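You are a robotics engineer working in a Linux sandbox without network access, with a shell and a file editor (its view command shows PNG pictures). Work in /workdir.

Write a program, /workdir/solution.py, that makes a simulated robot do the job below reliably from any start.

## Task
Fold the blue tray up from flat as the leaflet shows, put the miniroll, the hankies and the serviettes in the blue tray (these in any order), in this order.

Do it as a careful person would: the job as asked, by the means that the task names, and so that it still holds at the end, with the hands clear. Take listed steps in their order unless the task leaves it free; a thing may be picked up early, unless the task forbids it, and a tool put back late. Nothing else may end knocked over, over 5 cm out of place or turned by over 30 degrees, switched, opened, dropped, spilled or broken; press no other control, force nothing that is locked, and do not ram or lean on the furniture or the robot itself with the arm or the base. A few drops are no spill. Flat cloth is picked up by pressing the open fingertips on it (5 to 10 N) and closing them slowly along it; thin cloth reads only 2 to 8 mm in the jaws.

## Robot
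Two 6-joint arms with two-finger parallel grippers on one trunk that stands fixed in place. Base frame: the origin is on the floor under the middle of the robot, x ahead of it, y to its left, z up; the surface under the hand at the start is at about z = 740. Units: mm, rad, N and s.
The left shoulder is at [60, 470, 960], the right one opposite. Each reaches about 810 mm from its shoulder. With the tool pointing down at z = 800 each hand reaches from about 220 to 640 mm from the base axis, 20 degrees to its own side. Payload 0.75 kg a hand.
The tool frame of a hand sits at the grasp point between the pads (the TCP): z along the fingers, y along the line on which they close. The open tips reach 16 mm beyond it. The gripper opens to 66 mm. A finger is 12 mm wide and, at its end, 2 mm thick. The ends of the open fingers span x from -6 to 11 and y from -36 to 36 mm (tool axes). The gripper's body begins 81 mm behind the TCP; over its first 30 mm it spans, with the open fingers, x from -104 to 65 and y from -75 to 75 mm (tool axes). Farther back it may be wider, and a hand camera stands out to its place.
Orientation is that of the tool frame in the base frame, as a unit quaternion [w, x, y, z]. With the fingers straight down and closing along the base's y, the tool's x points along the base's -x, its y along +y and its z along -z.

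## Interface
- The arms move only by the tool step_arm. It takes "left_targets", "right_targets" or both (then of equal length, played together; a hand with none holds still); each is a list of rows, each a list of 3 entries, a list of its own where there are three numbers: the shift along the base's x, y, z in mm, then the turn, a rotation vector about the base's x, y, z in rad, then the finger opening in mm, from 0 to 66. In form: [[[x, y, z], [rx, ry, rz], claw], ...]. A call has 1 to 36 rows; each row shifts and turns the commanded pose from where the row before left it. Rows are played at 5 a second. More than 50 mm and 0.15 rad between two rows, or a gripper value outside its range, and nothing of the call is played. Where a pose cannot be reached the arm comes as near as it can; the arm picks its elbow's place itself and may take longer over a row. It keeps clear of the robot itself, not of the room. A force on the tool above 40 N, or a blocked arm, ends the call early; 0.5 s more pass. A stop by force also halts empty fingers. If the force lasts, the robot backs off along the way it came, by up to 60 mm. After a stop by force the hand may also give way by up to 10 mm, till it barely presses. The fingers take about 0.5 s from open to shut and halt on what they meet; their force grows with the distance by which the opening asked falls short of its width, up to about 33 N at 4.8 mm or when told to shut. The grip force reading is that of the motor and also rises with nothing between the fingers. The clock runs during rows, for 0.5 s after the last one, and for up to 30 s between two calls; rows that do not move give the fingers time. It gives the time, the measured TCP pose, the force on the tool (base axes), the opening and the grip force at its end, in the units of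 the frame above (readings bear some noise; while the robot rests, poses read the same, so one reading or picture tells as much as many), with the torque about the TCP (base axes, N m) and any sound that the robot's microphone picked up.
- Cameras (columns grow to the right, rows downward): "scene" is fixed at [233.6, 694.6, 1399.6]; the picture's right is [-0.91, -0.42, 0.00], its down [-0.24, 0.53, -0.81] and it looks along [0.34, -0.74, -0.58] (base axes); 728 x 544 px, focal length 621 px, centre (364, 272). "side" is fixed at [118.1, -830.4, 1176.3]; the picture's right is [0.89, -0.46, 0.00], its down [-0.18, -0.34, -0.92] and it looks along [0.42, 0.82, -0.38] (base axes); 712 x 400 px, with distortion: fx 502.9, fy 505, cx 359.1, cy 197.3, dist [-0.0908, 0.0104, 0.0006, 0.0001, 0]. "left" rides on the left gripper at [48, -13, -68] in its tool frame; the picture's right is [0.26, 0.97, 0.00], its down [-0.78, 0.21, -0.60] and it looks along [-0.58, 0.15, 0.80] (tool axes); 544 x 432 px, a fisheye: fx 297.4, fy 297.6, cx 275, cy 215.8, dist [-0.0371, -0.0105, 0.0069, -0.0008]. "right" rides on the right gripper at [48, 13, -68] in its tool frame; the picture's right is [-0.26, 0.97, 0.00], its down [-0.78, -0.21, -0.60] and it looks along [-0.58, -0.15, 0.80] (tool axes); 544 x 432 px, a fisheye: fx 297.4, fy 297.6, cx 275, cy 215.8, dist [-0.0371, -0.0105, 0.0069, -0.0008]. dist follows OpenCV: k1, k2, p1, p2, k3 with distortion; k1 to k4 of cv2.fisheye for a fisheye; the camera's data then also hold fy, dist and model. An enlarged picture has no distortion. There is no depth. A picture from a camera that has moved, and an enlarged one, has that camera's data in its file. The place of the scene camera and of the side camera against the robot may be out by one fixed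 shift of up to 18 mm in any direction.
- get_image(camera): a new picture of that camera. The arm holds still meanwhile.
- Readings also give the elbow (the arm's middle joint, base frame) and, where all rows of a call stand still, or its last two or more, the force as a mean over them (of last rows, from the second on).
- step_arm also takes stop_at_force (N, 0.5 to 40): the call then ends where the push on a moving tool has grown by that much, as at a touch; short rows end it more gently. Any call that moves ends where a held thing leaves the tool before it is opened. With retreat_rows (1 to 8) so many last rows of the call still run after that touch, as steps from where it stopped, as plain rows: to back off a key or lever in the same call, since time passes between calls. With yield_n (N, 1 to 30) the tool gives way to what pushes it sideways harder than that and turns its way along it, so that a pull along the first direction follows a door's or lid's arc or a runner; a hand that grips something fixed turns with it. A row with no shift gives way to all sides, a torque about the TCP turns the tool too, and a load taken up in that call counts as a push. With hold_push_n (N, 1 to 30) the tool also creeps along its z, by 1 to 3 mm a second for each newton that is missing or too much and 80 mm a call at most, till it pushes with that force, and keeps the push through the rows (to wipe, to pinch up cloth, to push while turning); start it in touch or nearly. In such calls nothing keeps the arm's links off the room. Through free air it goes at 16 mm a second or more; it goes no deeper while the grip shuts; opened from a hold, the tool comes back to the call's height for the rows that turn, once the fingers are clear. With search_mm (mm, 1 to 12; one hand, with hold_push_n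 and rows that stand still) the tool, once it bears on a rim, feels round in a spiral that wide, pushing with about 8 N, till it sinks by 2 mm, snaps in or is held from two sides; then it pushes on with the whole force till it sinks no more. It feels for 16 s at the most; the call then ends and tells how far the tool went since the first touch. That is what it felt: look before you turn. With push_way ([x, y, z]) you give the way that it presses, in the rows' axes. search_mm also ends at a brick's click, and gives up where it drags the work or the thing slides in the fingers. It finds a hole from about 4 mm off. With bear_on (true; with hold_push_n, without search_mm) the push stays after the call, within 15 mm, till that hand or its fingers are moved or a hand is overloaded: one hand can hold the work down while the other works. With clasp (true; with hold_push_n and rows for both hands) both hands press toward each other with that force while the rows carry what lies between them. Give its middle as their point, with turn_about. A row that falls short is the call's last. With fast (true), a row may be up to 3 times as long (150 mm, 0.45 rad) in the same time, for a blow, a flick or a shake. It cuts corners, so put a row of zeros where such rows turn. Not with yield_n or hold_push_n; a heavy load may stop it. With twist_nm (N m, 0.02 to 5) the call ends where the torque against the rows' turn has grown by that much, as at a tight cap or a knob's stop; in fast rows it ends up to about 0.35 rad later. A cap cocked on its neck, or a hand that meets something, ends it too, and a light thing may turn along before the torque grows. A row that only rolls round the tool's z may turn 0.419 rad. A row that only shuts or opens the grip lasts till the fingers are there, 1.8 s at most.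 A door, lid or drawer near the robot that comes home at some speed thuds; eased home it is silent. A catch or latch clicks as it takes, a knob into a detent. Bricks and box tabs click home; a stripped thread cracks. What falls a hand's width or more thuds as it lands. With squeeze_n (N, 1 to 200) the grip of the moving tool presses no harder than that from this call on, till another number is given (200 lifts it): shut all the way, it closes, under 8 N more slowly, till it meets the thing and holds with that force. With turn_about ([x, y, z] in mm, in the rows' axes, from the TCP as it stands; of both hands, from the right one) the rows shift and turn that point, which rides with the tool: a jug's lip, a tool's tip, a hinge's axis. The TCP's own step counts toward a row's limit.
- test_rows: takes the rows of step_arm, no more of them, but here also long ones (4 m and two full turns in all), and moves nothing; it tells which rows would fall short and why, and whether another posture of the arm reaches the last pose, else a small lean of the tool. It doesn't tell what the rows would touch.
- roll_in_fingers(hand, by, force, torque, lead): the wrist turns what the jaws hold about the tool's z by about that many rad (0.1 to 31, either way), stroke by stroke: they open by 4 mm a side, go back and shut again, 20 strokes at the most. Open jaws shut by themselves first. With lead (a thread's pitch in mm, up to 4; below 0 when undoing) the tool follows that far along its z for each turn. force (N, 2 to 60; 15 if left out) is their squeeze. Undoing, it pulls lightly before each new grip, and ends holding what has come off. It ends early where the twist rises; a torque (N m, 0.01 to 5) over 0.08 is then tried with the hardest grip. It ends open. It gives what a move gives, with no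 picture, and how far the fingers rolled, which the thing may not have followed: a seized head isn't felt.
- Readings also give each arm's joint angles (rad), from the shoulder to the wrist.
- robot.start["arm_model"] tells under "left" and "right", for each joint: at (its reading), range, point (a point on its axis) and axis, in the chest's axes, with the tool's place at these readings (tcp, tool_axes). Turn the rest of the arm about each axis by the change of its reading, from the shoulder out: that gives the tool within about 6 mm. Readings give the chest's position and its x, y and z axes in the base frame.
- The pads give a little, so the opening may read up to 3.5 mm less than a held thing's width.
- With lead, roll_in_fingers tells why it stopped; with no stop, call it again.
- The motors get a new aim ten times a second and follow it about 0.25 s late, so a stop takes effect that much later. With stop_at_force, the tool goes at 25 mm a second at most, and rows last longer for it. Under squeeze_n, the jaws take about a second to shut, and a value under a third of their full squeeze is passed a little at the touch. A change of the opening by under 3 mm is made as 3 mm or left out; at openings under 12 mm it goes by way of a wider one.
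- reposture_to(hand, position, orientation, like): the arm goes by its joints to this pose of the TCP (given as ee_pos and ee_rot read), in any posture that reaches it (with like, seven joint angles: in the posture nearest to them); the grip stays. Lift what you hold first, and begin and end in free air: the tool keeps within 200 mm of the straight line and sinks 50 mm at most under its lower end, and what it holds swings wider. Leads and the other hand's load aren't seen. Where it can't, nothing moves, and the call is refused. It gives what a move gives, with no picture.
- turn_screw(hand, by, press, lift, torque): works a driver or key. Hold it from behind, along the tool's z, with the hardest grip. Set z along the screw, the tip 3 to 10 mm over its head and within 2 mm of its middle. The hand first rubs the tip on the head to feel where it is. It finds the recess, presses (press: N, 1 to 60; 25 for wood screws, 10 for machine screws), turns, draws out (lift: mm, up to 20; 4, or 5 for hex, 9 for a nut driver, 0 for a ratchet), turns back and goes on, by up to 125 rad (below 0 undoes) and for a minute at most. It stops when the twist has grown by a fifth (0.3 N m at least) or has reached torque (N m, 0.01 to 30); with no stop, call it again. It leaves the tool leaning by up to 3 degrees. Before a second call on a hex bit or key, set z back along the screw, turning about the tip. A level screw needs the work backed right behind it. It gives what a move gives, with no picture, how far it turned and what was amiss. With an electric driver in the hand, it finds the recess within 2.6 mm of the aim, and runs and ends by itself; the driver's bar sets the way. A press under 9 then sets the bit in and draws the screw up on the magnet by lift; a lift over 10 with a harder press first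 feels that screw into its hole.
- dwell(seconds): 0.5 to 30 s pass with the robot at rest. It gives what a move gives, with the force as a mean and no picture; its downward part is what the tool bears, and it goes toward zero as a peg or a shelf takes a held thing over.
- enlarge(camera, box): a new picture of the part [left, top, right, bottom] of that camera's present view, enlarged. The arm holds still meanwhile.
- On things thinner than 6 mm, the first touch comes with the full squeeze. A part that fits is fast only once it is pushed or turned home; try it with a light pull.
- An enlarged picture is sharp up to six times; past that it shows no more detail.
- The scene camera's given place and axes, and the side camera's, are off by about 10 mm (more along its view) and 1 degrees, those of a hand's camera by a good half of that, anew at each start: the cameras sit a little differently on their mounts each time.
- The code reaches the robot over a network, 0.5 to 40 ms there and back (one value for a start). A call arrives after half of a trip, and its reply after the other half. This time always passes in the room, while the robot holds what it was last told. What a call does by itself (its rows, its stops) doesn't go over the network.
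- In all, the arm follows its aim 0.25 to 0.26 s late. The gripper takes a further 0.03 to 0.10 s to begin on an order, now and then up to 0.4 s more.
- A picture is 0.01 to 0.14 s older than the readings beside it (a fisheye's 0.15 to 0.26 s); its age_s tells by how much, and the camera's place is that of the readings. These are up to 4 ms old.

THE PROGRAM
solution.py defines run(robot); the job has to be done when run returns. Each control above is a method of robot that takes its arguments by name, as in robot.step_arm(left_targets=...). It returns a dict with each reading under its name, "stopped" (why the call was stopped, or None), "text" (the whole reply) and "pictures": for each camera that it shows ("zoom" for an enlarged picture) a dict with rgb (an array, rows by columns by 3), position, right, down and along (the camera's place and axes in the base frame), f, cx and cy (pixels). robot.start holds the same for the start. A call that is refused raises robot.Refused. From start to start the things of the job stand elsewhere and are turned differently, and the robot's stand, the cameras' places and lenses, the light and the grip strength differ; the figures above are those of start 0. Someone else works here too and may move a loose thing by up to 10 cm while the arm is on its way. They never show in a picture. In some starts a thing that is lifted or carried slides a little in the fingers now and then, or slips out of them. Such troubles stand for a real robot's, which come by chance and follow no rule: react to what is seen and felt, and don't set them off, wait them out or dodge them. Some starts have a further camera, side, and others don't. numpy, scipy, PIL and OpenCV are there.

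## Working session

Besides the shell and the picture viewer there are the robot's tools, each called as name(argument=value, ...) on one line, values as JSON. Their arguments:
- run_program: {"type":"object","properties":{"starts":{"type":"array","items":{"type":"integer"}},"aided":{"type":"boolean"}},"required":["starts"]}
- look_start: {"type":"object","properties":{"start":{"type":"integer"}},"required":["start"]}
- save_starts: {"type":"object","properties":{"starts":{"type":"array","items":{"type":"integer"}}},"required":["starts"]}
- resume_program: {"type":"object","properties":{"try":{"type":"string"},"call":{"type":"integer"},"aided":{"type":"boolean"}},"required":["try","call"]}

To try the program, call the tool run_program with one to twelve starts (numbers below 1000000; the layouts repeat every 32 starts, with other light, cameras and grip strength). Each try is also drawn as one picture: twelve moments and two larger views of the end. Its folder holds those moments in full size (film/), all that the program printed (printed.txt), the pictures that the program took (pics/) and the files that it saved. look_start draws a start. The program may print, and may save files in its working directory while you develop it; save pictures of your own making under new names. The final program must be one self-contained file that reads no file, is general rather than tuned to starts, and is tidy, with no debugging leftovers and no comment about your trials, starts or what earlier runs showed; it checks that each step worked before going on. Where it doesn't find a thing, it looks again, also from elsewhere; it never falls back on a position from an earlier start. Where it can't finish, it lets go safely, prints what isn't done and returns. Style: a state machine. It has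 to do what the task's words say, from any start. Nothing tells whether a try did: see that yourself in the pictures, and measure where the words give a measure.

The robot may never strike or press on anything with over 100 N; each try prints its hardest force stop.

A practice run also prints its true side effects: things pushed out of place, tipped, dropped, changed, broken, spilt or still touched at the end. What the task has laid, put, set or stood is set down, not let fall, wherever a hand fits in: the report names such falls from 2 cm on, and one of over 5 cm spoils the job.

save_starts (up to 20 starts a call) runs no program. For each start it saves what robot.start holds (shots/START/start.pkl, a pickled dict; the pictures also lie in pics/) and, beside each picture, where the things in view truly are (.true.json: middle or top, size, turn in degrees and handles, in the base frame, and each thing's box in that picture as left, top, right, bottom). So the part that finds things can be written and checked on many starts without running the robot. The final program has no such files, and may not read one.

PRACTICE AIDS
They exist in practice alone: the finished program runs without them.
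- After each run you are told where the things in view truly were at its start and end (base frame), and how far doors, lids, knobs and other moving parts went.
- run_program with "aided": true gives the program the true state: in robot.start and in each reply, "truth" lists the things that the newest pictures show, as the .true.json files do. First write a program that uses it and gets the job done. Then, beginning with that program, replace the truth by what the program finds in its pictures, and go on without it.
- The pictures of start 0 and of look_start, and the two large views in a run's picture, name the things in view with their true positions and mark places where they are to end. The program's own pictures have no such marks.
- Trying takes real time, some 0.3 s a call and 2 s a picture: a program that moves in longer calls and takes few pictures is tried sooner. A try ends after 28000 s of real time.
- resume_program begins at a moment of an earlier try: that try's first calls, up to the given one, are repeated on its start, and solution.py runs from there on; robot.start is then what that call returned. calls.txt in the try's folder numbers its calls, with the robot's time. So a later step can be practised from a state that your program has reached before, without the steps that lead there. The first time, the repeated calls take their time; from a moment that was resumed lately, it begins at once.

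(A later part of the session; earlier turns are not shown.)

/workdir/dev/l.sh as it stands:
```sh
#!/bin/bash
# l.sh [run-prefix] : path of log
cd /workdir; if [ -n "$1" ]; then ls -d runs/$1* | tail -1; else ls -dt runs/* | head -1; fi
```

```bash
cd /workdir; f=$(dev/l.sh); tail -n +14 $f/log.txt | cut -c1-200 | head -150
```

```text
25 t21 w63 STATE decide   
25 t21 w63 STATE approach ('crease', ('wall', -1), 'right')  
    26 t26 travel l[ -2.4  78.8 128.1] lag[-2.4  0.8 -6.9] r0.7 F[-7  4 -1] q0.2 w23.8 r[-105.9  -80.1  131.6] lag[-2.3  0.9 -3.4] r0.3 F[-4 -5  0] q0.2 w65.9
  SEE tray [427.3 -38.0  -2.5] err [-0.7  0.0  0.5] agree [(67, 0), (45, 0), (43, 0)] | h[ 1 -2] | s[-2 -1] | m[ 1  1]
    30 t28 press l[-3.0 79.2 28.2] lag[-3.0  1.2 -2.9] r0.3 F[ 1 -1  2] q0.2 w23.8
    31 t30 press l[-1.0 79.3  2.2] lag[-1.0  1.3  2.1] r0.5 F[-11   8  28] q0.3 w23.4
    32 t32 descend r[-137.2  -85.7   25.2] lag[-0.7 -0.7  0.2] r0.3 F[ 1  3  2] q0.2 w65.9
    33 t33 descend r[-137.0  -85.7    6.8] lag[-0.5 -0.7 -1.2] r0.3 F[ 0  0  3] q0.2 w65.9
33 t33 w89 STATE crease   
    34 t34 crease r[-136.9  -85.3   -0.3] lag[-0.4 -0.3  1.7] r0.6 F[-1 -1 10] q0.5 w65.9
    35 t36 crease r[-136.5  -84.9   -0.2] lag[-7.0  0.1  1.8] r2.1 F[-10 -11  12] q0.5 w65.9
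    36 t36 crease r[-136.2  -84.7   -0.2] lag[-9.2  0.3  1.8] r2.4 F[-11 -12  12] q0.5 w65.9
    37 t37 crease r[-135.2  -84.3   -0.0] lag[-10.7   0.7   2.0] r2.8 F[-12 -12  12] q0.5 w65.9
    38 t38 crease r[-134.4  -83.4   -0.3] lag[-12.4   1.6   2.0] r2.9 F[-11 -11  13] q0.5 w65.9
    39 t38 crease r[-133.0  -83.0   -0.3] lag[-13.5   2.0   2.0] r3.1 F[-11 -12  13] q0.6 w65.9
    40 t39 crease r[-131.0  -81.7   -0.3] lag[-14.0   3.3   2.0] r3.1 F[-11 -10  14] q0.8 w65.9
    41 t40 crease r[-130.3  -81.3   -0.6] lag[-13.3   3.7   1.7] r3.0 F[-11  -8  34] q1.3 w65.9
    42 t41 crease r[-130.3  -81.4   -0.6] lag[-13.3   3.6   1.7] r3.0 F[-12 -12  32] q1.1 w65.9
    43 t42 crease r[-130.4  -81.3   -0.6] lag[-13.4   3.7   1.7] r2.8 F[-13 -10  32] q1.0 w65.9
    44 t43 crease r[-130.3  -81.4   -0.5] lag[-13.3   3.6   1.7] r2.8 F[-14 -11  33] q1.1 w65.9
    45 t43 crease r[-130.3  -81.2   -0.5] lag[-13.3   3.8   1.8] r2.8 F[-15 -14  33] q0.5 w65.9
    46 t44 crease r[-62.6 -78.1   2.3] lag[-11.6   6.9   1.6] r2.5 F[-11  -9  30] q1.1 w62.3
    47 t45 crease r[-62.5 -78.1   2.2] lag[-11.4   6.9   1.5] r2.3 F[-18 -13  32] q1.0 w61.9 fw=2
     !! stopped in row 4 (right hand): the force on the tool passed its limit at 40 N (the readings are from after the stop); the commanded pose is now the measured one
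    48 t46 crease r[-63.5 -77.3   2.9] lag[ 0.0  0.0  0.0] r0.0 F[ 0  2  6] q0.2 w65.2
48 t46 w131 STATE recover   
    49 t47 open_hands l[  0.5  78.3   4.3] lag[ 0.1 -0.7  1.4] r0.2 F[-1  1 -5] q0.2 w33.5 r[-61.3 -75.7   4.5] lag[ 2.2  1.6  1.5] r1.1 F[ 4  5 -5] q0.2 w65.9
    50 t49 rise l[   4.4   74.3  150.5] lag[ 3.9 -4.2 15.5] r1.6 F[ 1  0 -6] q0.3 w33.5 r[-93.1 -70.7 145.0] lag[  3.2   3.6  10.0] r2.1 F[ 0  1 -5] q0.2 w65.9
  SEE tray [430.5 -39.3  -3.0] err [-1.5 -0.3  0.0] agree [(68, 0), (50, 0), (43, 0)] | h[ 1 -2] | s[-2 -1] | m[ 1  1]
53 t49 w143 STATE decide   
53 t49 w143 STATE approach ('crease', ('wall', -1), 'right')  
    54 t51 travel l[   3.4   74.9  140.7] lag[ 3.4 -3.1  5.7] r0.7 F[-9  8  0] q0.2 w23.8 r[-100.2  -75.9  145.4] lag[  3.5   5.1  10.4] r2.1 F[ 5  9 -1] q0.2 w65.9
  SEE tray [430.4 -39.3  -3.0] err [-1.6 -0.3  0.0] agree [(65, 0), (47, 0), (47, 0)] | h[ 1 -2] | s[-2 -1] | m[ 1  1]
    58 t52 press l[  1.8  77.1  32.8] lag[ 1.8 -0.9  1.7] r0.5 F[ 1 -1  3] q0.2 w23.8
    59 t55 press l[  0.6  77.8   2.4] lag[ 0.6 -0.2  2.3] r0.4 F[ 1 -1 23] q0.3 w23.4
    60 t56 descend r[-135.3  -86.3   24.8] lag[ 1.2 -1.3 -0.2] r0.7 F[ 1  2  3] q0.2 w65.9
    61 t57 descend r[-136.7  -86.2    5.9] lag[-0.2 -1.2 -2.1] r0.1 F[ 0  0  2] q0.2 w65.9
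61 t57 w166 STATE crease   
    62 t59 crease r[-137.1  -86.1   -0.2] lag[-0.6 -1.1  1.8] r0.1 F[-1 -2  9] q0.4 w65.9
    63 t60 crease r[-136.1  -85.5   -0.3] lag[-6.6 -0.5  1.7] r2.1 F[-10 -12  12] q0.5 w65.9
    64 t61 crease r[-135.8  -85.3   -0.3] lag[-8.8 -0.3  1.7] r2.4 F[-10 -12  12] q0.5 w65.9
    65 t61 crease r[-134.7  -84.3   -0.2] lag[-10.2   0.7   1.8] r2.6 F[-11 -13  15] q0.6 w65.9
    66 t62 crease r[-133.3  -83.0   -0.2] lag[-11.3   2.0   1.8] r2.7 F[-12 -13  14] q0.6 w65.9
    67 t63 crease r[-133.0  -82.8   -0.2] lag[-13.5   2.2   1.8] r3.1 F[-12 -13  17] q0.7 w65.9
     !! stopped in row 4 (right hand): the force on the tool passed its limit at 40 N (the readings are from after the stop); the commanded pose is now the measured one
    68 t64 crease r[-133.3  -82.9   -0.1] lag[ 0.0  0.0  0.0] r0.0 F[-2 -2  4] q0.3 w65.9
68 t64 w187 STATE recover   
    69 t65 open_hands l[  1.6  76.7   5.0] lag[ 0.8 -0.8  2.1] r0.3 F[ 0 -1 -5] q0.3 w33.5 r[-133.2  -83.0    0.3] lag[ 0.1 -0.1  0.4] r0.2 F[ 0  2 -5] q0.0 w65.9
    70 t67 rise l[   5.0   74.2  151.5] lag[ 3.7 -2.8 16.5] r1.7 F[ 1 -1 -5] q0.2 w33.5 r[-97.1 -73.2 144.1] lag[ 3.6  3.9  9.1] r1.1 F[-1  0 -6] q0.3 w65.9
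  SEE tray [430.1 -40.0  -2.8] err [-0.9 -0.0  0.2] agree [(68, 0), (49, 0), (47, 0)] | h[ 1 -2] | s[-2 -1] | m[ 1  1]
73 t67 w198 STATE decide   
73 t67 w198 STATE approach ('crease', ('wall', -1), 'right')  
    74 t69 travel l[   4.7   74.9  151.5] lag[ 4.7 -3.1 16.5] r1.9 F[ 6 -6 -2] q0.3 w24.5 r[-98.2 -76.6 145.6] lag[  5.5   4.4  10.6] r1.4 F[ 5  9 -1] q0.1 w65.9
  SEE tray [430.1 -40.1  -2.8] err [-0.9 -0.1  0.2] agree [(68, 0), (49, 0), (46, 0)] | h[ 1 -2] | s[-2 -1] | m[ 1  1]
    78 t70 press l[  0.3  79.1  25.2] lag[ 0.3  1.1 -5.8] r0.4 F[ 0 -1  3] q0.2 w24.5
    79 t73 press l[  1.8  77.9   2.3] lag[ 1.8 -0.1  2.2] r0.3 F[-1  1 26] q0.4 w24.5
    80 t74 descend r[-136.7  -86.1   23.0] lag[-0.2 -1.1 -2.0] r0.2 F[ 1  2  3] q0.2 w65.9
    81 t75 descend r[-137.7  -86.4    5.6] lag[-1.2 -1.4 -2.4] r0.4 F[ 0 -1  3] q0.2 w65.9
81 t75 w219 STATE crease   
    82 t77 crease r[-136.7  -84.9   -0.5] lag[-0.2  0.1  1.5] r0.1 F[-1 -1  6] q0.4 w65.9
    83 t78 crease r[-135.3  -83.8   -0.3] lag[-5.8  1.2  1.7] r1.4 F[ -8 -10   9] q0.3 w65.9
    84 t79 crease r[-134.0  -82.7   -0.2] lag[-7.0  2.3  1.9] r1.4 F[-10 -10  10] q0.4 w65.9
    85 t79 crease r[-132.8  -82.2   -0.3] lag[-8.3  2.8  2.0] r1.3 F[ -9 -10  10] q0.4 w65.9
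    86 t80 crease r[-131.6  -81.2   -0.3] lag[-9.6  3.8  2.2] r1.4 F[-10  -9   9] q0.3 w65.9
    87 t81 crease r[-130.3  -80.7   -0.1] lag[-10.8   4.3   2.5] r1.4 F[-7 -6  4] q0.2 w65.9
    88 t82 crease r[-129.3  -80.1   -0.1] lag[-12.3   4.9   2.9] r2.2 F[-11  -9  11] q0.4 w65.9
    89 t83 crease r[-128.8  -80.0   -0.4] lag[-11.8   5.0   2.5] r2.2 F[-12 -11  37] q1.3 w65.9
    90 t84 crease r[-128.9  -80.1   -0.4] lag[-11.9   4.9   2.5] r2.2 F[-12 -12  34] q1.1 w65.9
    91 t85 crease r[-129.0  -80.0   -0.4] lag[-12.0   5.0   2.5] r2.2 F[-12 -10  33] q1.0 w65.9
    92 t85 crease r[-128.9  -80.1   -0.5] lag[-11.9   4.9   2.4] r2.3 F[-12 -11  34] q1.1 w65.9
     !! stopped in row 1 (right hand): the force on the tool passed its limit at 40 N (the readings are from after the stop); the commanded pose is now the measured one
    93 t86 crease r[-129.3  -79.6    0.1] lag[ 0.0  0.0  0.0] r0.0 F[-1 -2  3] q0.3 w65.5
93 t86 w254 STATE recover   
    94 t87 open_hands l[  3.4  76.8   5.2] lag[ 1.2 -1.0  2.2] r0.1 F[ 0  1 -4] q0.2 w34.6 r[-129.3  -79.7    0.5] lag[-0.1 -0.1  0.4] r0.4 F[-1 -1 -5] q0.2 w65.9
    95 t89 rise l[   9.8   71.9  151.1] lag[ 6.8 -5.2 16.1] r1.7 F[ 0  0 -5] q0.3 w34.6 r[-93.9 -69.6 143.8] lag[ 2.5  4.8  8.8] r1.5 F[-1  1 -5] q0.2 w65.9
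  SEE tray [430.7 -40.1  -3.0] err [-1.3 -0.1  0.0] agree [(65, 0), (50, 0), (48, 0)] | h[ 1 -2] | s[-2 -1] | m[ 1  1]
98 t89 w264 STATE decide   
98 t89 w264 STATE approach ('crease', ('wall', -1), 'right')  
    99 t91 travel l[   4.7   74.3  150.3] lag[ 4.7 -3.7 15.3] r1.4 F[ 8 -7 -1] q0.1 w24.5 r[-100.6  -76.3  144.5] lag[ 3.0  4.7  9.5] r1.4 F[ 5  9 -2] q0.2 w65.9
  SEE tray [430.7 -40.2  -3.0] err [-1.3 -0.2  0.0] agree [(66, 0), (49, 0), (44, 0)] | h[ 1 -2] | s[-2 -1] | m[ 1  1]
   103 t93 press l[-0.3 78.8 30.3] lag[-0.3  0.8 -0.8] r0.3 F[ 0  0  2] q0.2 w24.5
   104 t95 press l[  1.7  78.0   2.3] lag[ 1.7 -0.0  2.3] r0.4 F[-4  4 29] q0.3 w24.5
   105 t97 descend r[-136.6  -84.9   23.3] lag[-0.1  0.1 -1.7] r0.5 F[ 0  1  1] q0.2 w65.9
   106 t98 descend r[-136.5  -84.2    6.7] lag[-0.0  0.8 -1.3] r0.1 F[ 1  1  3] q0.2 w65.9
106 t98 w287 STATE crease   
   107 t99 crease r[-138.0  -86.2   -0.4] lag[-1.5 -1.2  1.6] r0.4 F[-1 -1  9] q0.5 w65.9
   108 t100 crease r[-135.7  -84.4   -0.4] lag[-6.2  0.6  1.6] r1.6 F[-5 -8  4] q0.2 w65.9
   109 t101 crease r[-134.0  -83.5   -0.3] lag[-7.0  1.5  1.8] r1.6 F[-8 -9  7] q0.3 w65.9
   110 t102 crease r[-132.4  -82.8   -0.2] lag[-7.9  2.2  1.9] r1.6 F[-6 -7  3] q0.3 w65.9
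   111 t102 crease r[-131.0  -82.3   -0.1] lag[-9.0  2.7  2.2] r1.5 F[-10  -8   9] q0.3 w65.9
   112 t103 crease r[-129.2  -81.7   -0.1] lag[-9.7  3.3  2.4] r1.5 F[-8 -9  9] q0.2 w65.9
   113 t104 crease r[-127.7  -81.5   -0.1] lag[-10.7   3.5   2.7] r1.6 F[-10  -7   7] q0.2 w65.9
   114 t105 crease r[-127.3  -81.4   -0.3] lag[-10.3   3.6   2.5] r1.7 F[-11  -9  30] q1.0 w65.9
   115 t106 crease r[-127.4  -81.3   -0.4] lag[-10.4   3.7   2.5] r1.5 F[-10  -9  28] q0.9 w65.9
   116 t107 crease r[-127.5  -81.3   -0.4] lag[-10.5   3.7   2.4] r1.6 F[-12  -8  28] q0.9 w65.9
   117 t108 crease r[-126.9  -81.2   -0.4] lag[-9.9  3.8  2.5] r1.6 F[-12 -10  29] q0.5 w65.5
   118 t109 crease r[-60.9 -79.5   2.3] lag[-9.9  5.5  2.1] r1.8 F[-9 -6 28] q1.0 w64.8
   119 t110 crease r[-60.6 -79.3   2.6] lag[-9.5  5.7  2.4] r1.5 F[-16 -11  31] q1.0 w64.8 fw=2
   120 t111 crease r[-60.2 -79.5   2.7] lag[-9.1  5.5  2.5] r2.3 F[-20 -12  31] q0.9 w63.7 fw=23
     !! stopped in row 3 (right hand): the force on the tool passed its limit at 40 N (the readings are from after the stop); the commanded pose is now the measured one
   121 t112 crease r[-60.7 -79.1   3.6] lag[ 0.0  0.0  0.0] r0.0 F[ 5  5  5] q0.1 w65.2 fw=8
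121 t112 w341 STATE recover   
   122 t113 open_hands l[  5.9  75.9   7.0] lag[ 3.1 -2.1  4.0] r0.5 F[ 0  0 -4] q0.2 w33.5 r[-60.1 -78.3   4.1] lag[ 0.7  0.8  0.5] r0.3 F[ 1  2 -4] q0.0 w65.9
   123 t115 rise l[  10.2   72.0  149.2] lag[ 5.2 -4.5 14.2] r1.4 F[ 0 -1 -4] q0.2 w33.5 r[-86.2 -71.7 146.0] lag[  4.8   4.3  11.0] r1.9 F[-1  0 -5] q0.2 w65.9
  SEE tray [434.1 -41.7  -3.3] err [-1.9 -0.7 -0.3] fw=8/7 agree [(64, 0), (49, 0), (17, 0)] | h[ 1 -2] | s[-2 -1] | m[ 1  1]
126 t115 w353 STATE decide   
126 t115 w353 STATE approach ('crease', ('wall', -1), 'right')  
   127 t117 travel l[   4.9   72.7  145.0] lag[ 4.9 -5.3 10.0] r1.4 F[-3  1  2] q0.1 w23.8 r[-99.7 -76.3 145.2] lag[  3.9   4.7  10.2] r1.8 F[ 7  9 -1] q0.2 w65.9
  SEE tray [434.1 -41.8  -3.4] err [-1.9 -0.8 -0.4] fw=8/7 agree [(61, 0), (48, 0), (45, 0)] | h[ 1 -2] | s[-2 -1] | m[ 1  1]
   131 t119 press l[-1.3 79.8 31.2] lag[-1.3  1.8  0.1] r0.1 F[ 1  0  3] q0.2 w23.8
   132 t121 press l[  0.6  78.8   2.4] lag[ 0.6  0.8  2.4] r0.5 F[-5  3 26] q0.2 w23.0
   133 t123 descend r[-135.4  -85.1   24.7] lag[ 1.1 -0.1 -0.3] r0.4 F[ 1  2  2] q0.2 w65.9
   134 t124 descend r[-136.3  -85.2    7.7] lag[ 0.2 -0.2 -0.3] r0.5 F[ 0  1  3] q0.2 w65.9
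134 t124 w380 STATE crease   
   135 t125 crease r[-137.3  -85.7   -0.2] lag[-0.8 -0.7  1.8] r0.2 F[-2 -3 12] q0.5 w65.9 fw=8
   136 t126 crease r[-136.7  -85.8   -0.3] lag[-7.2 -0.8  1.7] r1.8 F[ -9 -11  14] q0.5 w65.9 fw=8
   137 t127 crease r[-136.5  -85.8   -0.3] lag[-9.5 -0.8  1.7] r2.4 F[-11 -13  15] q0.6 w65.9 fw=8
   138 t128 crease r[-135.6  -84.9   -0.3] lag[-11.1   0.1   1.7] r2.6 F[-12 -13  13] q0.5 w65.9 fw=8
   139 t128 crease r[-134.4  -83.9   -0.3] lag[-12.4   1.1   1.7] r2.6 F[-12 -12  14] q0.6 w65.9 fw=8
   140 t129 crease r[-133.8  -83.5   -0.1] lag[-14.3   1.5   1.9] r3.1 F[-13 -14  17] q0.7 w65.9 fw=8
   141 t130 crease r[-132.5  -82.7   -0.1] lag[-15.5   2.3   1.9] r3.1 F[-13 -12  16] q0.7 w65.9 fw=8
     !! stopped in row 4 (right hand): the force on the tool passed its limit at 40 N (the readings are from after the stop); the commanded pose is now the measured one
   142 t132 crease r[-132.9  -82.6   -0.0] lag[ 0.0  0.0  0.0] r0.0 F[-2 -3  4] q0.2 w65.9 fw=8
142 t132 w417 STATE recover   
   143 t133 open_hands l[  3.7  75.8   7.5] lag[ 2.7 -2.8  4.7] r0.5 F[ 4 -2 -3] q0.2 w33.1 r[-132.9  -82.6    0.4] lag[ 0.0 -0.0  0.5] r0.2 F[-1 -2 -5] q0.2 w65.9
   144 t135 rise l[   8.0   72.2  148.8] lag[ 5.1 -4.4 13.8] r1.6 F[ 1 -1 -5] q0.2 w33.1 r[-97.5 -73.8 144.6] lag[ 2.8  3.1  9.6] r1.6 F[ 1  0 -5] q0.2 w65.9
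  SEE tray [435.8 -43.6  -3.7] err [-2.2 -0.6 -0.7] fw=8/8 agree [(61, 0), (50, 0), (47, 0)] | h[ 1 -2] | s[-2 -1] | m[ 1  1]
147 t135 w431 STATE decide   
147 t135 w431 STATE approach ('crease', ('wall', -1), 'right')  
   148 t136 travel l[   5.2   74.1  149.1] lag[ 5.2 -3.9 14.1] r1.4 F[12 -9 -2] q0.2 w24.5 r[-101.4  -77.7  144.9] lag[ 2.3  3.3  9.9] r1.6 F[ 5  8 -1] q0.2 w65.9
  SEE tray [435.8 -43.7  -3.7] err [-2.2 -0.7 -0.7] fw=8/8 agree [(61, 0), (49, 0), (44, 0)] | h[ 1 -2] | s[-2 -1] | m[ 1  1]
   152 t138 press l[  1.3  77.4  27.4] lag[ 1.3 -0.6 -3.6] r0.1 F[ 2 -1  2] q0.2 w24.5
   153 t140 press l[  0.9  78.0   2.2] lag[ 0.9  0.0  2.2] r0.4 F[ 3 -2 26] q0.3 w23.8
   154 t142 descend r[-134.5  -85.7   26.5] lag[ 2.0 -0.7  1.5] r0.5 F[ 0  2  2] q0.2 w65.9
   155 t142 descend r[-136.6  -85.0    6.1] lag[-0.1  0.0 -1.9] r0.2 F[ 1  0  3] q0.2 w65.9
155 t142 w452 STATE crease   
   156 t144 crease r[-136.3  -84.9   -0.2] lag[ 0.2  0.1  1.8] r0.1 F[-2 -3 13] q0.6 w65.9 fw=8
   157 t145 crease r[-135.8  -84.5   -0.3] lag[-6.3  0.5  1.7] r2.4 F[-10 -14  16] q0.6 w65.9 fw=8
   158 t146 crease r[-135.7  -84.5   -0.3] lag[-8.7  0.5  1.7] r2.8 F[-12 -14  16] q0.7 w65.9 fw=8
   159 t147 crease r[-135.5  -84.4   -0.1] lag[-11.0   0.6   1.9] r3.1 F[-12 -14  17] q0.7 w65.9 fw=8
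   160 t147 crease r[-134.7  -83.7   -0.1] lag[-12.7   1.3   2.0] r3.4 F[-13 -15  17] q0.7 w65.9 fw=8
   161 t148 crease r[-133.5  -82.8   -0.1] lag[-14.0   2.2   2.2] r4.0 F[-15 -16  20] q0.9 w65.9 fw=8
   162 t149 crease r[-131.8  -81.3   -0.1] lag[-14.8   3.7   2.3] r3.8 F[-14 -14  18] q0.9 w65.9 fw=8
     !! stopped in row 5 (right hand): the force on the tool passed its limit at 40 N (the readings are from after the stop); the commanded pose is now the measured one
   163 t150 crease r[-132.2  -81.3   -0.0] lag[ 0.0  0.0  0.0] r0.0 F[-2 -3  4] q0.3 w65.9 fw=8
163 t150 w474 STATE recover   
   164 t152 open_hands l[  2.0  77.0   4.4] lag[ 0.9 -0.8  1.5] r0.3 F[ 2 -3 -4] q0.2 w34.2 r[-131.9  -80.5    0.8] lag[ 0.3  0.8  0.9] r0.1 F[ 0 -1 -4] q0.1 w65.9
   165 t154 rise l[   6.6   73.3  151.8] lag[ 4.9 -4.0 16.8] r1.7 F[ 1 -2 -5] q0.2 w34.2 r[-96.1 -69.9 143.0] lag[ 3.5  5.2  8.0] r1.5 F[ 0  0 -5] q0.2 w65.9
  SEE tray [436.3 -44.3  -3.6] err [-1.7 -0.3 -0.6] fw=8/8 agree [(61, 0), (49, 0), (49, 0)] | h[ 1 -2] | s[-2 -1] | m[ 1  1]
168 t154 w482 STATE decide   
```

```bash
cd /workdir; grep -n "def " dev/ops.py; sed -n '/def crease2/,/^def /p' dev/ops.py; head -60 runs/027_start0/printed.txt | cut -c1-220
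```

```text
3:def post(g,a,b,xh):
5:def vee(g,h,b,a=0): return post(g,a,-SIDE[h]*b,-SIDE[h]*Y_)
6:def above(g,h,p,R,grip,top=830,v=35):
9:def hold(g,h,x,y,b,press=20,top=830):
13:def unhold(g,h):
15:def crease(g,h,E,az,xh,name,N=15,press=22,gap=6,bias=4,top=42,r=-5,goal=12,tries=3):
55:def drag(g,c,yaw,press=10):
68:def sweep(g,h,sx,y,b,last=168,r=48,k=.7):
83:def ear(g,h,sx,b=0,z=40,r=40,wend=18):
86:    def at(a,w,r=r,o=7):
94:def chain(a1,a23,s,o=0):
97:def end(g,h,xh):
100:    def at(p,l,w): return (P(0,sy*(p[0]+w/2*np.cos(rad(l))),p[1]-w/2*np.sin(rad(l))),RR(l),w)
111:def hook(g,h,sx,y,b,a0,last=150,r=48,k=.65,roll=10):
115:    def ff(a,f=1,fr=0):
129:def crease4(g,h,E,az,xh,name,N=12,press=18,gap=6,bias=3,top=40,r=-5):
160:def settle(g):
164:def ear(g,h,sx,b=0,z=40,r=40,wend=18):
167:    def at(a,w,r=r,o=7):
175:def ear(g,h,sx,b=20,r=44,wend=18):
178:    def wp(X,Y,z,l,w): return (P(sx*X,sy*Y,z)+RR(l)[:,1]*sg*w/2,RR(l),w)
179:    def at(a,z,l,w,r=r,o=5):
189:def hold(g,h,x,y,b,press=20,top=830,w=60):
193:def worst(g,h,W):
196:def ear2(g,h,sx,a0,b0,al=83,top=157,r=36,depth=18):
198:    def at(a,b,s,up=0,w=None):
203:    def jump(s):
218:def settle1(g,h):
222:def end(g,h,xh):
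225:    def at(p,l,w): return (P(0,sy*(p[0]+w/2*np.cos(rad(l))),p[1]-w/2*np.sin(rad(l))),RR(l),w)
230:    def seg(tag,*K,n=4,**kw):
243:def over(g,h,sx,y,b,a0,last,dw=0,r=52,k=.65):
247:    def ff(a,f=1):
257:def ear2(g,h,sx,a0,b0,al=87,top=157,r=34,depth=18):
259:    def at(a,b,s,up=0,w=None):
264:    def jump(s):
275:def rehold(g,h,x,y,b,w):
277:def ear2(g,h,sx,a0,b0,al=89,top=166,r=36,depth=14,dw=4):
279:    def at(a,b,s,up=0,w=None):
284:    def jump(s):
293:def chain(h1,h2,h3,s,o=0):
296:def end(g,h,xh):
299:    def at(p,l,w): return (P(0,sy*(p[0]+w/2*np.cos(rad(l))),p[1]-w/2*np.sin(rad(l))),RR(l),w)
304:    def seg(tag,*K,n=3,pic=True,**kw):
319:def end(g,h,xh):
322:    def at(p,l,w): return (P(0,sy*(p[0]+w/2*np.cos(rad(l))),p[1]-w/2*np.sin(rad(l))),RR(l),w)
327:    def seg(tag,*K,n=3,pic=True,**kw):
344:def end(g,h,xh):
347:    def at(p,l): return (P(0,sy*p[0],p[1]),RR(l),0)
351:    def seg(tag,*K,n=3,pic=True,**kw):
367:def end(g,h,xh):
370:    def key(p,l,w,f,F=(0,0)): return np.array([p[0]-f*w/2*np.cos(rad(l)),p[1]+f*w/2*np.sin(rad(l)),l,w,*F])
371:    def ch(h1,h2,h3,s,l,w,f,N=0,o=2.5):
375:    def seg(tag,*K,v=7,pic=False,**kw):
front wall a0=0.0 z-0.9 slide 12.0/8 -3.6/2 press 0.3 F-3,21 | r-2.0 dA-0.1 q0.53>-0.62 x0.5 F-5,21 | w64.5 w64.5 [10 w64.2 F-12,24 a11.5] [20 w63.5 F-13,24 a21.4] [30 w44.0 F-5,18 a7.2] -> 7.2 t=28 [432. -36.] -1.0
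   !! stopped in row 2 (right hand): the force on the tool passed its limit at 40 N (the readings are from after the stop); the commanded pose is now the measured one
front wall a0=9.5 z-1.0 slide 12.0/10 7.2/7 3.2/7 1.5/8 press 0.3 F-9,29 | r-1.7 dA0.3 q0.78>-0.99 x1.1 F-12,29 | w64.8 w64.2 [10 w65.7 F0,2 a10.9] [20 w44.6 F-7,3 a10.6] -> 9.1 t=51 [447. -30.] 2.0
   !! right hand out of reach, approached as far as the arm can: row 4 (row 4: joint 2 at its end (1 is at the shoulder); short by 2.0 mm and 0.07 rad)
front wall a0=9.1 z-1.1 slide 12.0/12 -1.6/3 press 0.1 F-4,25 | r-2.0 dA-0.1 q0.65>-0.30 x0.4 F-7,24 | w64.2 w63.9 [10 w63.5 F-14,24 a21.9] [20 w62.9 F-16,25 a31.8] [30 w58.6 F-18,29 a40.5] [45 w58.3 F-15,28 a48.0] -> 19
drag0 t=83 l tip[ -0.6 139.4   2.1] err[-0.6 -0.6  1.6] F[ 0.4 -0.4 17.1] w0 r tip[   0.1 -139.7    2.7] err[0.1 0.3 2.2] F[-7.4 -5.2 15.8] w0  fw=19.1 | [455.0, -33.0, 741.0] -88.0 t0
drag1 t=86 l tip[-56.2 138.    2.9] err[9.3 7.6 2.4] F[ 8.5 -4.1  3.1] w0 r tip[ -72.  -150.7    3.2] err[ 3.3 -1.3  2.7] F[ 7.8  3.9 -1.3] w0  fw=19.1 | [405.0, -39.0, 741.0] -89.0 t0
drag2 t=88 l tip[-58.3 136.3   3. ] err[16.5 13.6  2.5] F[ 8.2 -2.4  4.1] w0 r tip[ -74.7 -150.9    3.1] err[ 3.8 -2.7  2.6] F[ 7.7  3.  -0.1] w0  fw=19.1 | [403.0, -40.0, 741.0] -89.0 t0
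drag2 t=89 l tip[-75.7 123.9   3. ] err[6.2 7.1 2.5] F[ 2.3 -1.5  0.2] w0 r tip[ -76.  -149.     3.4] err[ 3.  -2.2  2.9] F[-3.  -2.1  0. ] w0  fw=19.1 | [402.0, -40.0, 741.0] -88.0 t0
drag2 t=90 l tip[-75.3 122.9   2.4] err[-3.6 -0.4  1.9] F[-8.9  6.5 12.4] w0 r tip[ -76.5 -145.9    4.6] err[1.8 1.4 4.1] F[-4.8 -2.5  0.6] w0  fw=19.1 | [402.0, -41.0, 741.0] -88.0 t0
dragged t=93  fw=19.1 | [402.0, -40.0, 742.0] -88.0 t0
   !! right hand out of reach, approached as far as the arm can: row 6 (row 6: the arm is stretched; short by 6.0 mm and 0.017 rad)
back wall a0=0.0 z13.4 slide 12.0/2 -2.6/-4 press 3.6 F-7,7 | r1.6 dA0.2 q0.16>-0.55 x7.5 F-12,9 | w53.3 w44.3 [10 w44.0 F-11,9 a0.1] -> 0.2 t=118 [396. -40.] 1.0
back wall a0=0.2 z-0.1 slide 12.0/6 4.0/-2 1.2/-4 press 0.1 F-12,14 | r-1.7 dA-0.1 q0.30>-0.61 x1.3 F-13,14 | w65.4 w62.9 [10 w60.1 F-6,14 a10.4] [20 w60.1 F-10,17 a20.2] [30 w43.7 F-4,15 a4.6] -> 4.9 t=143 [380. -37.] -
   !! right hand out of reach, approached as far as the arm can: row 2 (row 2: joint 6 at its end (1 is at the shoulder); short by 3.0 mm and 0.07 rad)
back wall a0=4.9 z-0.4 slide 12.0/9 4.8/-1 0.1/-2 press -0.0 F-15,10 | r-1.4 dA0.1 q0.35>-0.71 x0.9 F-12,15 | w65.4 w64.2 [10 w59.5 F-2,17 a15.9] [20 w59.5 F-6,20 a25.5] [30 w59.5 F-2,24 a35.9] [45 w59.5 F-4,20 a37.0] ->
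```

```bash
cd /workdir; sed -n '15,67p;129,160p' dev/ops.py; grep -n "def go" -A32 dev/lib1.py 2>/dev/null | head -90; ls dev; for s in 32 64 96; do head -8 runs/027_start$s/printed.txt | cut -c1-230; done
```

```text
def crease(g,h,E,az,xh,name,N=15,press=22,gap=6,bias=4,top=42,r=-5,goal=12,tries=3):
    P=g.P; D=g.T@np.array([np.cos(rad(az)),np.sin(rad(az)),0]); E0=E
    R0=g.T@frame(-Z,np.cross(-Z,xh)); sg=np.sign(R0[:,1]@D); ax=np.cross(Z,D)
    RR=lambda a: rv(ax*rad(a))@R0
    oa,ob=np.array([-4,-sg*33,16]),np.array([-4,sg*33,16])
    ang=lambda: g.truth['blue tray '+name]['now']
    zs=lambda: np.array([(g.pos(h)+g.R(h)@o)[2]-740 for o in (oa,ob)])
    tq=lambda: np.array(g.last[h+'_ft_torque'])@ax
    K=g.A[h].K; zt=None
    for k in range(tries):
        E=P(E0[0],E0[1],0); g.point(h,oa); A=E-D*gap; o='%s a0=%.1f'%(name,ang())
        if zt is None:
            above(g,h,A,RR(r),66,820); g.go(**{h:[(A+Z*8,)]},v=6)
            g.go(**{h:[(A-Z*2.5,)]},v=2); zt=g.tip(h)[2]; o+=' z%.1f F%.0f'%(zt-740,g.F(h)[2])
        else:
            r-=2.5; g.go(**{h:[(A+Z*12,RR(r))]},v=15,w=.14,free=True); g.go(**{h:[([A[0],A[1],zt+.3],)]},v=3)
        B=E+D*3; B[2]=zt+.3
        g.go(**{h:[([A[0],A[1],B[2]],),(B,)]},v=2); t1=g.tip(h)
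        o+=' to%.1f z%.1f F%.0f,%.0f'%((t1-E)@D,t1[2]-740,g.F(h)@D,g.F(h)[2])
        g.go(**{h:[(B-Z*1.3,None,None,-Z*press/2)]})
        o+=' press %.1f F%.0f,%.0f |'%((g.tip(h)-t1)@D,g.F(h)@D,g.F(h)[2]); q0=tq(); zA=zs()[0]
        if k: r+=2.5; g.go(**{h:[(None,RR(r))]},w=.015)
        else:
          for i in range(12):
            z0=zs(); r+=1.2 if z0[1]-z0[0]>5 else .6
            g.go(**{h:[(None,RR(r))]})
            if i==0: zA=zs()[0]
            elif tq()<-.05 or zs()[0]>zA+.5: break
        o+=' r%.1f dA%.1f q%.2f>%.2f x%.1f F%.0f,%.0f'%(r,zs()[0]-zA,q0,tq(),(g.tip(h)-t1)@D,g.F(h)@D,g.F(h)[2])
        g.point(h,ob)
        g.go(**{h:[(None,None,45)]},squeeze_n=N); o+=' | w%.1f'%g.last[h+'_grip_width']
        g.go(**{h:[(None,RR(r+2),None,-Z*press/2+D*bias)]},w=.02); o+=' w%.1f'%g.last[h+'_grip_width']
        while K.margin(K.ik(g.ctip(h)-RR(top)@ob,RR(top)))<.06: top-=1
        for a in (20,top):
            g.go(**{h:[(None,RR(a))]},w=.08); o+=' [%d w%.1f F%.0f,%.0f a%.1f]'%(a,g.last[h+'_grip_width'],g.F(h)@D,g.F(h)[2],ang())
            if g.last[h+'_grip_width']<50: break
        g.go(**{h:[(None,None,66,[0,0,0])]},squeeze_n=200)
        g.go(**{h:[(g.ctip(h)+Z*8,),(g.ctip(h)+Z*25,RR(0))]},v=12,w=.14); g.set_tray(); print(o,'-> %.1f t=%.0f'%(ang(),g.last['t']),g.c[:2],g.yaw)
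        if ang()>goal: break
    return ang()
def drag(g,c,yaw,press=10):
    W={}; pts={}
    for h in SH:
        g.point(h,[0,0,16]); pts[h]=np.array([0,SIDE[h]*140,3.5]); p=g.P(*pts[h]); t=g.ctip(h)
        W[h]=[([t[0],t[1],max(t[2],850)],),([p[0],p[1],850],vee(g,h,10),0,[0,0,0]),(p+Z*20,)]
    g.go(**W,v=35,w=.14,free=True)
    g.go(**{h:[(g.P(*pts[h])+Z*8,)] for h in SH},v=6)
    g.go(**{h:[(g.P(*pts[h])-Z*3,),(None,None,None,-Z*press/2)] for h in SH},v=2); g.log('drag0','left','right')
    T=Rz(rad(yaw)); goal={h:np.array([c[0],c[1],737])+T@pts[h] for h in SH}
    R={h:T@g.T.T@g.A[h].R for h in SH}
    F={h:unit((goal[h]-g.tip(h))*[1,1,0])*press*.4-Z*press/2 for h in SH}
    g.go(**{h:[(None,None,None,F[h]),(goal[h],R[h])] for h in SH},v=6,w=.04); g.log('drag1','left','right')
    g.go(**{h:[(g.tip(h),None,None,[0,0,0]),(g.tip(h)+Z*12,),(g.tip(h)+Z*90,)] for h in SH},v=12); g.log('dragged'); g.set_tray()
def crease4(g,h,E,az,xh,name,N=12,press=18,gap=6,bias=3,top=40,r=-5):
    P=g.P; D=g.T@np.array([np.cos(rad(az)),np.sin(rad(az)),0]); E=P(E[0],E[1],0)
    R0=g.T@frame(-Z,np.cross(-Z,xh)); sg=np.sign(R0[:,1]@D); ax=np.cross(Z,D)
    RR=lambda a: rv(ax*rad(a))@R0
    oa,ob=np.array([-4,-sg*33,16]),np.array([-4,sg*33,16])
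    ang=lambda: g.truth['blue tray '+name]['now']
    zs=lambda: np.array([(g.pos(h)+g.R(h)@o)[2]-740 for o in (oa,ob)])
    tq=lambda: np.array(g.last[h+'_ft_torque'])@ax
    g.point(h,oa); A=E-D*gap; o='%s a0=%.1f'%(name,ang())
    above(g,h,A,RR(r),66,830); g.go(**{h:[(A+Z*8,)]},v=6)
    g.go(**{h:[(A-Z*1,)]},v=2); zt=g.tip(h)[2]; o+=' z%.1f F%.0f'%(zt-740,g.F(h)[2])
    for i in range(5):
        x=(g.tip(h)-E)@D; z=g.tip(h)[2]-zt; o+=' (%.1f %.1f %.0f)'%(x,z,g.F(h)[2])
        if x>-1 and z<.5: break
        g.go(**{h:[(g.ctip(h)+D*3*(z<1)-Z*max(z,0),)]},v=3)
    t1=g.tip(h); g.go(**{h:[(None,None,None,-Z*press/2)]})
    for i in range(12):
        z0=zs(); r+=1.2 if z0[1]-z0[0]>5 else .6
        g.go(**{h:[(None,RR(r))]})
        if i==0: zA=zs()[0]
        elif tq()<-.05 or zs()[0]>zA+.5: break
    o+=' r%.1f dA%.1f q%.2f x%.1f F%.0f,%.0f'%(r,zs()[0]-zA,tq(),(g.tip(h)-t1)@D,g.F(h)@D,g.F(h)[2])
    g.point(h,ob)
    g.go(**{h:[(None,None,45)]},squeeze_n=N); o+=' | w%.1f'%g.last[h+'_grip_width']
    g.go(**{h:[(None,RR(r+2),None,-Z*press/2+D*bias)]},w=.02); o+=' w%.1f'%g.last[h+'_grip_width']
    for a in (20,top):
        g.go(**{h:[(None,RR(a))]},w=.08); o+=' [%d w%.1f F%.0f,%.0f a%.1f]'%(a,g.last[h+'_grip_width'],g.F(h)@D,g.F(h)[2],ang())
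        if g.last[h+'_grip_width']<50: break
    g.go(**{h:[(None,None,66,[0,0,0])]},squeeze_n=200)
    g.go(**{h:[(g.ctip(h)+Z*20,),(g.ctip(h)+Z*60,RR(0))]},v=12,w=.14); g.set_tray(); print(o,'-> %.1f t=%.0f'%(ang(),g.last['t']),g.c[:2],g.yaw)
    return ang()
def settle(g):
b.sh
c1.py
c2.py
d0.py
e1.py
e10.py
e11.py
e12.py
e13.py
e14.py
e15.py
e16.py
e17.py
e18.py
e19.py
e2.py
e20.py
e3.py
e4.py
e5.py
e6.py
e7.py
e8.py
e9.py
geo.py
hull.py
id.py
id2.py
j1.py
j2.py
kin.py
l.sh
lay.py
lay2.py
lib0.py
mk.sh
mont.py
ops.py
p.sh
t1.py
t2.py
t3.py
t4.py
t5.py
t6.py
t7.py
v1.py
v2.py
v3.py
v4.py
v5.py
v6.py
v7.py
v8.py
vis.py
wrap.py
x1.py
front wall a0=0.0 z-0.9 slide 12.0/12 6.9/11 5.3/9 3.6/14 -3.3/5 press 2.7 F-5,26 | r-2.0 dA-0.3 q0.76>-0.68 x3.0 F-10,26 | w65.3 w64.9 [10 w63.8 F-16,28 a11.7] [20 w63.4 F-15,29 a21.1] [30 w62.7 F-17,30 a30.9] [45 w60.1 F-7,31 a4
drag0 t=41 l tip[ -0.7 141.1   2.3] err[-0.7  1.1  1.8] F[ 2.6 -0.9 16.6] w0 r tip[  -1.9 -141.5    2.7] err[-1.9 -1.5  2.2] F[-6.1 -4.5 19.7] w0  fw=17.0 | [447.0, -50.0, 741.0] -94.0 t0
drag1 t=44 l tip[-63.5 150.    2.7] err[8.5 9.7 2.2] F[ 7.5 -3.1  2.9] w0 r tip[ -49.7 -138.     3.3] err[2.7 1.  2.8] F[6.2 3.3 0.9] w0  fw=17.0 | [400.0, -40.0, 741.0] -91.0 t0
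drag2 t=45 l tip[-65.3 148.3   2.7] err[15.2 17.6  2.2] F[-1.   6.9  5.8] w0 r tip[ -52.3 -139.3    3.2] err[2.9 0.7 2.7] F[ 6.7  4.2 -0.1] w0  fw=17.0 | [397.0, -41.0, 741.0] -91.0 t0
drag2 t=46 l tip[-70.9 139.3   2.9] err[16.3 16.6  2.4] F[-1.7  8.   9.2] w0 r tip[ -52.4 -140.2    3.3] err[ 3.  -0.5  2.8] F[4.4 2.7 1. ] w0  fw=17.0 | [397.0, -42.0, 741.0] -91.0 t0
dragged t=49  fw=17.0 | [397.0, -42.0, 742.0] -91.0 t0
   !! right hand out of reach, approached as far as the arm can: row 2 (row 2: joint 6 at its end (1 is at the shoulder); short by 3.0 mm and 0.07 rad)
back wall a0=0.1 z-0.2 slide 12.0/6 4.6/-3 0.1/-2 press -0.2 F-3,11 | r-2.0 dA-0.1 q0.32>-0.11 x0.3 F-15,11 | w64.7 w61.6 [10 w60.5 F-11,13 a10.4] [20 w60.5 F-10,15 a20.3] [30 w59.0 F-5,19 a30.7] [45 w59.0 F-4,17 a32.3] -> 10.7 t=
front wall a0=0.0 z-0.9 slide 12.0/12 -3.9/2 press 0.3 F-4,21 | r-2.0 dA0.2 q0.59>-0.89 x0.7 F-7,23 | w65.3 w65.3 [10 w65.0 F-13,24 a12.0] [20 w64.5 F-15,26 a21.8] [30 w43.7 F-7,19 a7.0] -> 7.0 t=28 [432. -37.] -2.0
front wall a0=8.6 z-1.2 slide 12.0/7 1.3/4 press 0.2 F-5,24 | r-2.0 dA-0.0 q0.62>-0.27 x0.7 F-6,25 | w65.0 w65.0 [10 w64.5 F-14,25 a20.4] [20 w64.0 F-15,27 a30.4] [30 w59.0 F-13,26 a37.4] [45 w59.0 F-14,28 a51.1] -> 20.5 t=50 [428
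drag0 t=58 l tip[ -1.3 140.1  -0.3] err[-1.3  0.1 -0.8] F[-3.3  4.9 11.6] w0 r tip[  -0.6 -139.6    2.9] err[-0.6  0.4  2.4] F[-2.  -2.3 17.4] w0  fw=15.2 row=2.2 | [496.0, -142.0, 759.0] -92.0 t15
drag1 t=60 l tip[-30.6 142.6  -0.1] err[12.4 10.6 -0.6] F[ 9.6 -5.1  0. ] w0 r tip[ -40.4 -147.     3.4] err[2.6 1.  2.9] F[8.5 4.6 2.9] w0  fw=15.2 row=2.2 | [456.0, -148.0, 755.0] -91.0 t12
drag2 t=62 l tip[-54.9 123.2  -0.2] err[ 0.5  1.8 -0.7] F[ 3.7 -4.3 -1.6] w0 r tip[ -42.6 -147.5    3.7] err[3.  1.4 3.2] F[9.4 4.3 4.4] w0  fw=15.2 row=2.2 | [454.0, -148.0, 755.0] -91.0 t12
drag2 t=63 l tip[-46.  129.7  -0.1] err[-2.5 -0.5 -0.6] F[-7.7  6.4  7.8] w0 r tip[ -43.3 -147.5    3.5] err[2.7 1.9 3. ] F[7.8 4.8 2.3] w0  fw=15.2 row=2.2 | [454.0, -149.0, 753.0] -91.0 t10
dragged t=66  fw=15.4 | [454.0, -148.0, 741.0] -91.0 t0
back wall a0=0.4 z0.1 slide 12.0/6 4.4/-2 0.7/-1 press 0.5 F-6,12 | r-1.7 dA0.4 q0.38>-0.61 x2.5 F-13,15 | w65.5 w64.2 [10 w60.6 F-12,16 a10.0] [20 w43.7 F-6,16 a0.1] -> 0.2 t=92 [ 438. -147.] -3.0
front wall a0=0.0 z-0.9 slide 12.0/12 3.8/7 -4.4/6 press 0.4 F-3,26 | r-2.0 dA-0.2 q0.65>-0.53 x0.7 F-7,25 | w65.5 w65.3 [10 w64.9 F-14,28 a12.2] [20 w64.3 F-15,30 a22.0] [30 w60.8 F-14,29 a30.5] [45 w59.6 F-14,29 a43.3] -> 15.9 t
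drag0 t=39 l tip[  0.1 140.   -0.4] err[ 0.1 -0.  -0.9] F[-3.1  1.7  9.6] w0 r tip[  -0.7 -140.8    2.9] err[-0.7 -0.8  2.4] F[-3.5 -2.9 15.4] w0  fw=12.7 row=1.9 | [495.0, -141.0, 755.0] -94.0 t12
drag1 t=41 l tip[-35.9 143.6   0. ] err[13.8 10.2 -0.5] F[ 9.5 -3.5  1.2] w0 r tip[ -37.4 -147.2    4.2] err[ 2.5 -0.7  3.7] F[7.  5.6 3. ] w0  fw=12.6 | [459.0, -145.0, 744.0] -92.0 t2
drag2 t=43 l tip[-47.1 137.8  -0.2] err[16.4 14.7 -0.7] F[ 9.2 -1.   3.5] w0 r tip[ -40.  -147.6    4.1] err[ 2.4 -1.8  3.6] F[7.6 4.  1.3] w0  fw=12.6 | [456.0, -145.0, 742.0] -93.0 t1
drag2 t=44 l tip[-64.7 121.3  -0.2] err[ 1.3  2.6 -0.7] F[-7.4  8.2  6.3] w0 r tip[ -41.6 -144.5    4.4] err[0.8 0.2 3.9] F[-5.1 -6.3  3.8] w0  fw=12.6 | [455.0, -144.0, 742.0] -93.0 t0
drag2 t=45 l tip[-60.9 122.4  -0.2] err[-9.9 -8.3 -0.7] F[-3.4 -0.3  1.7] w0 r tip[ -41.4 -144.5    4.3] err[-0.7  2.2  3.8] F[-4.2 -2.3  5.2] w0  fw=12.6 | [455.0, -144.0, 741.0] -93.0 t0
dragged t=48  fw=12.6 | [455.0, -144.0, 741.0] -93.0 t0
   !! stopped in row 3 (right hand): the held thing left the tool; the commanded pose is now the measured one
```

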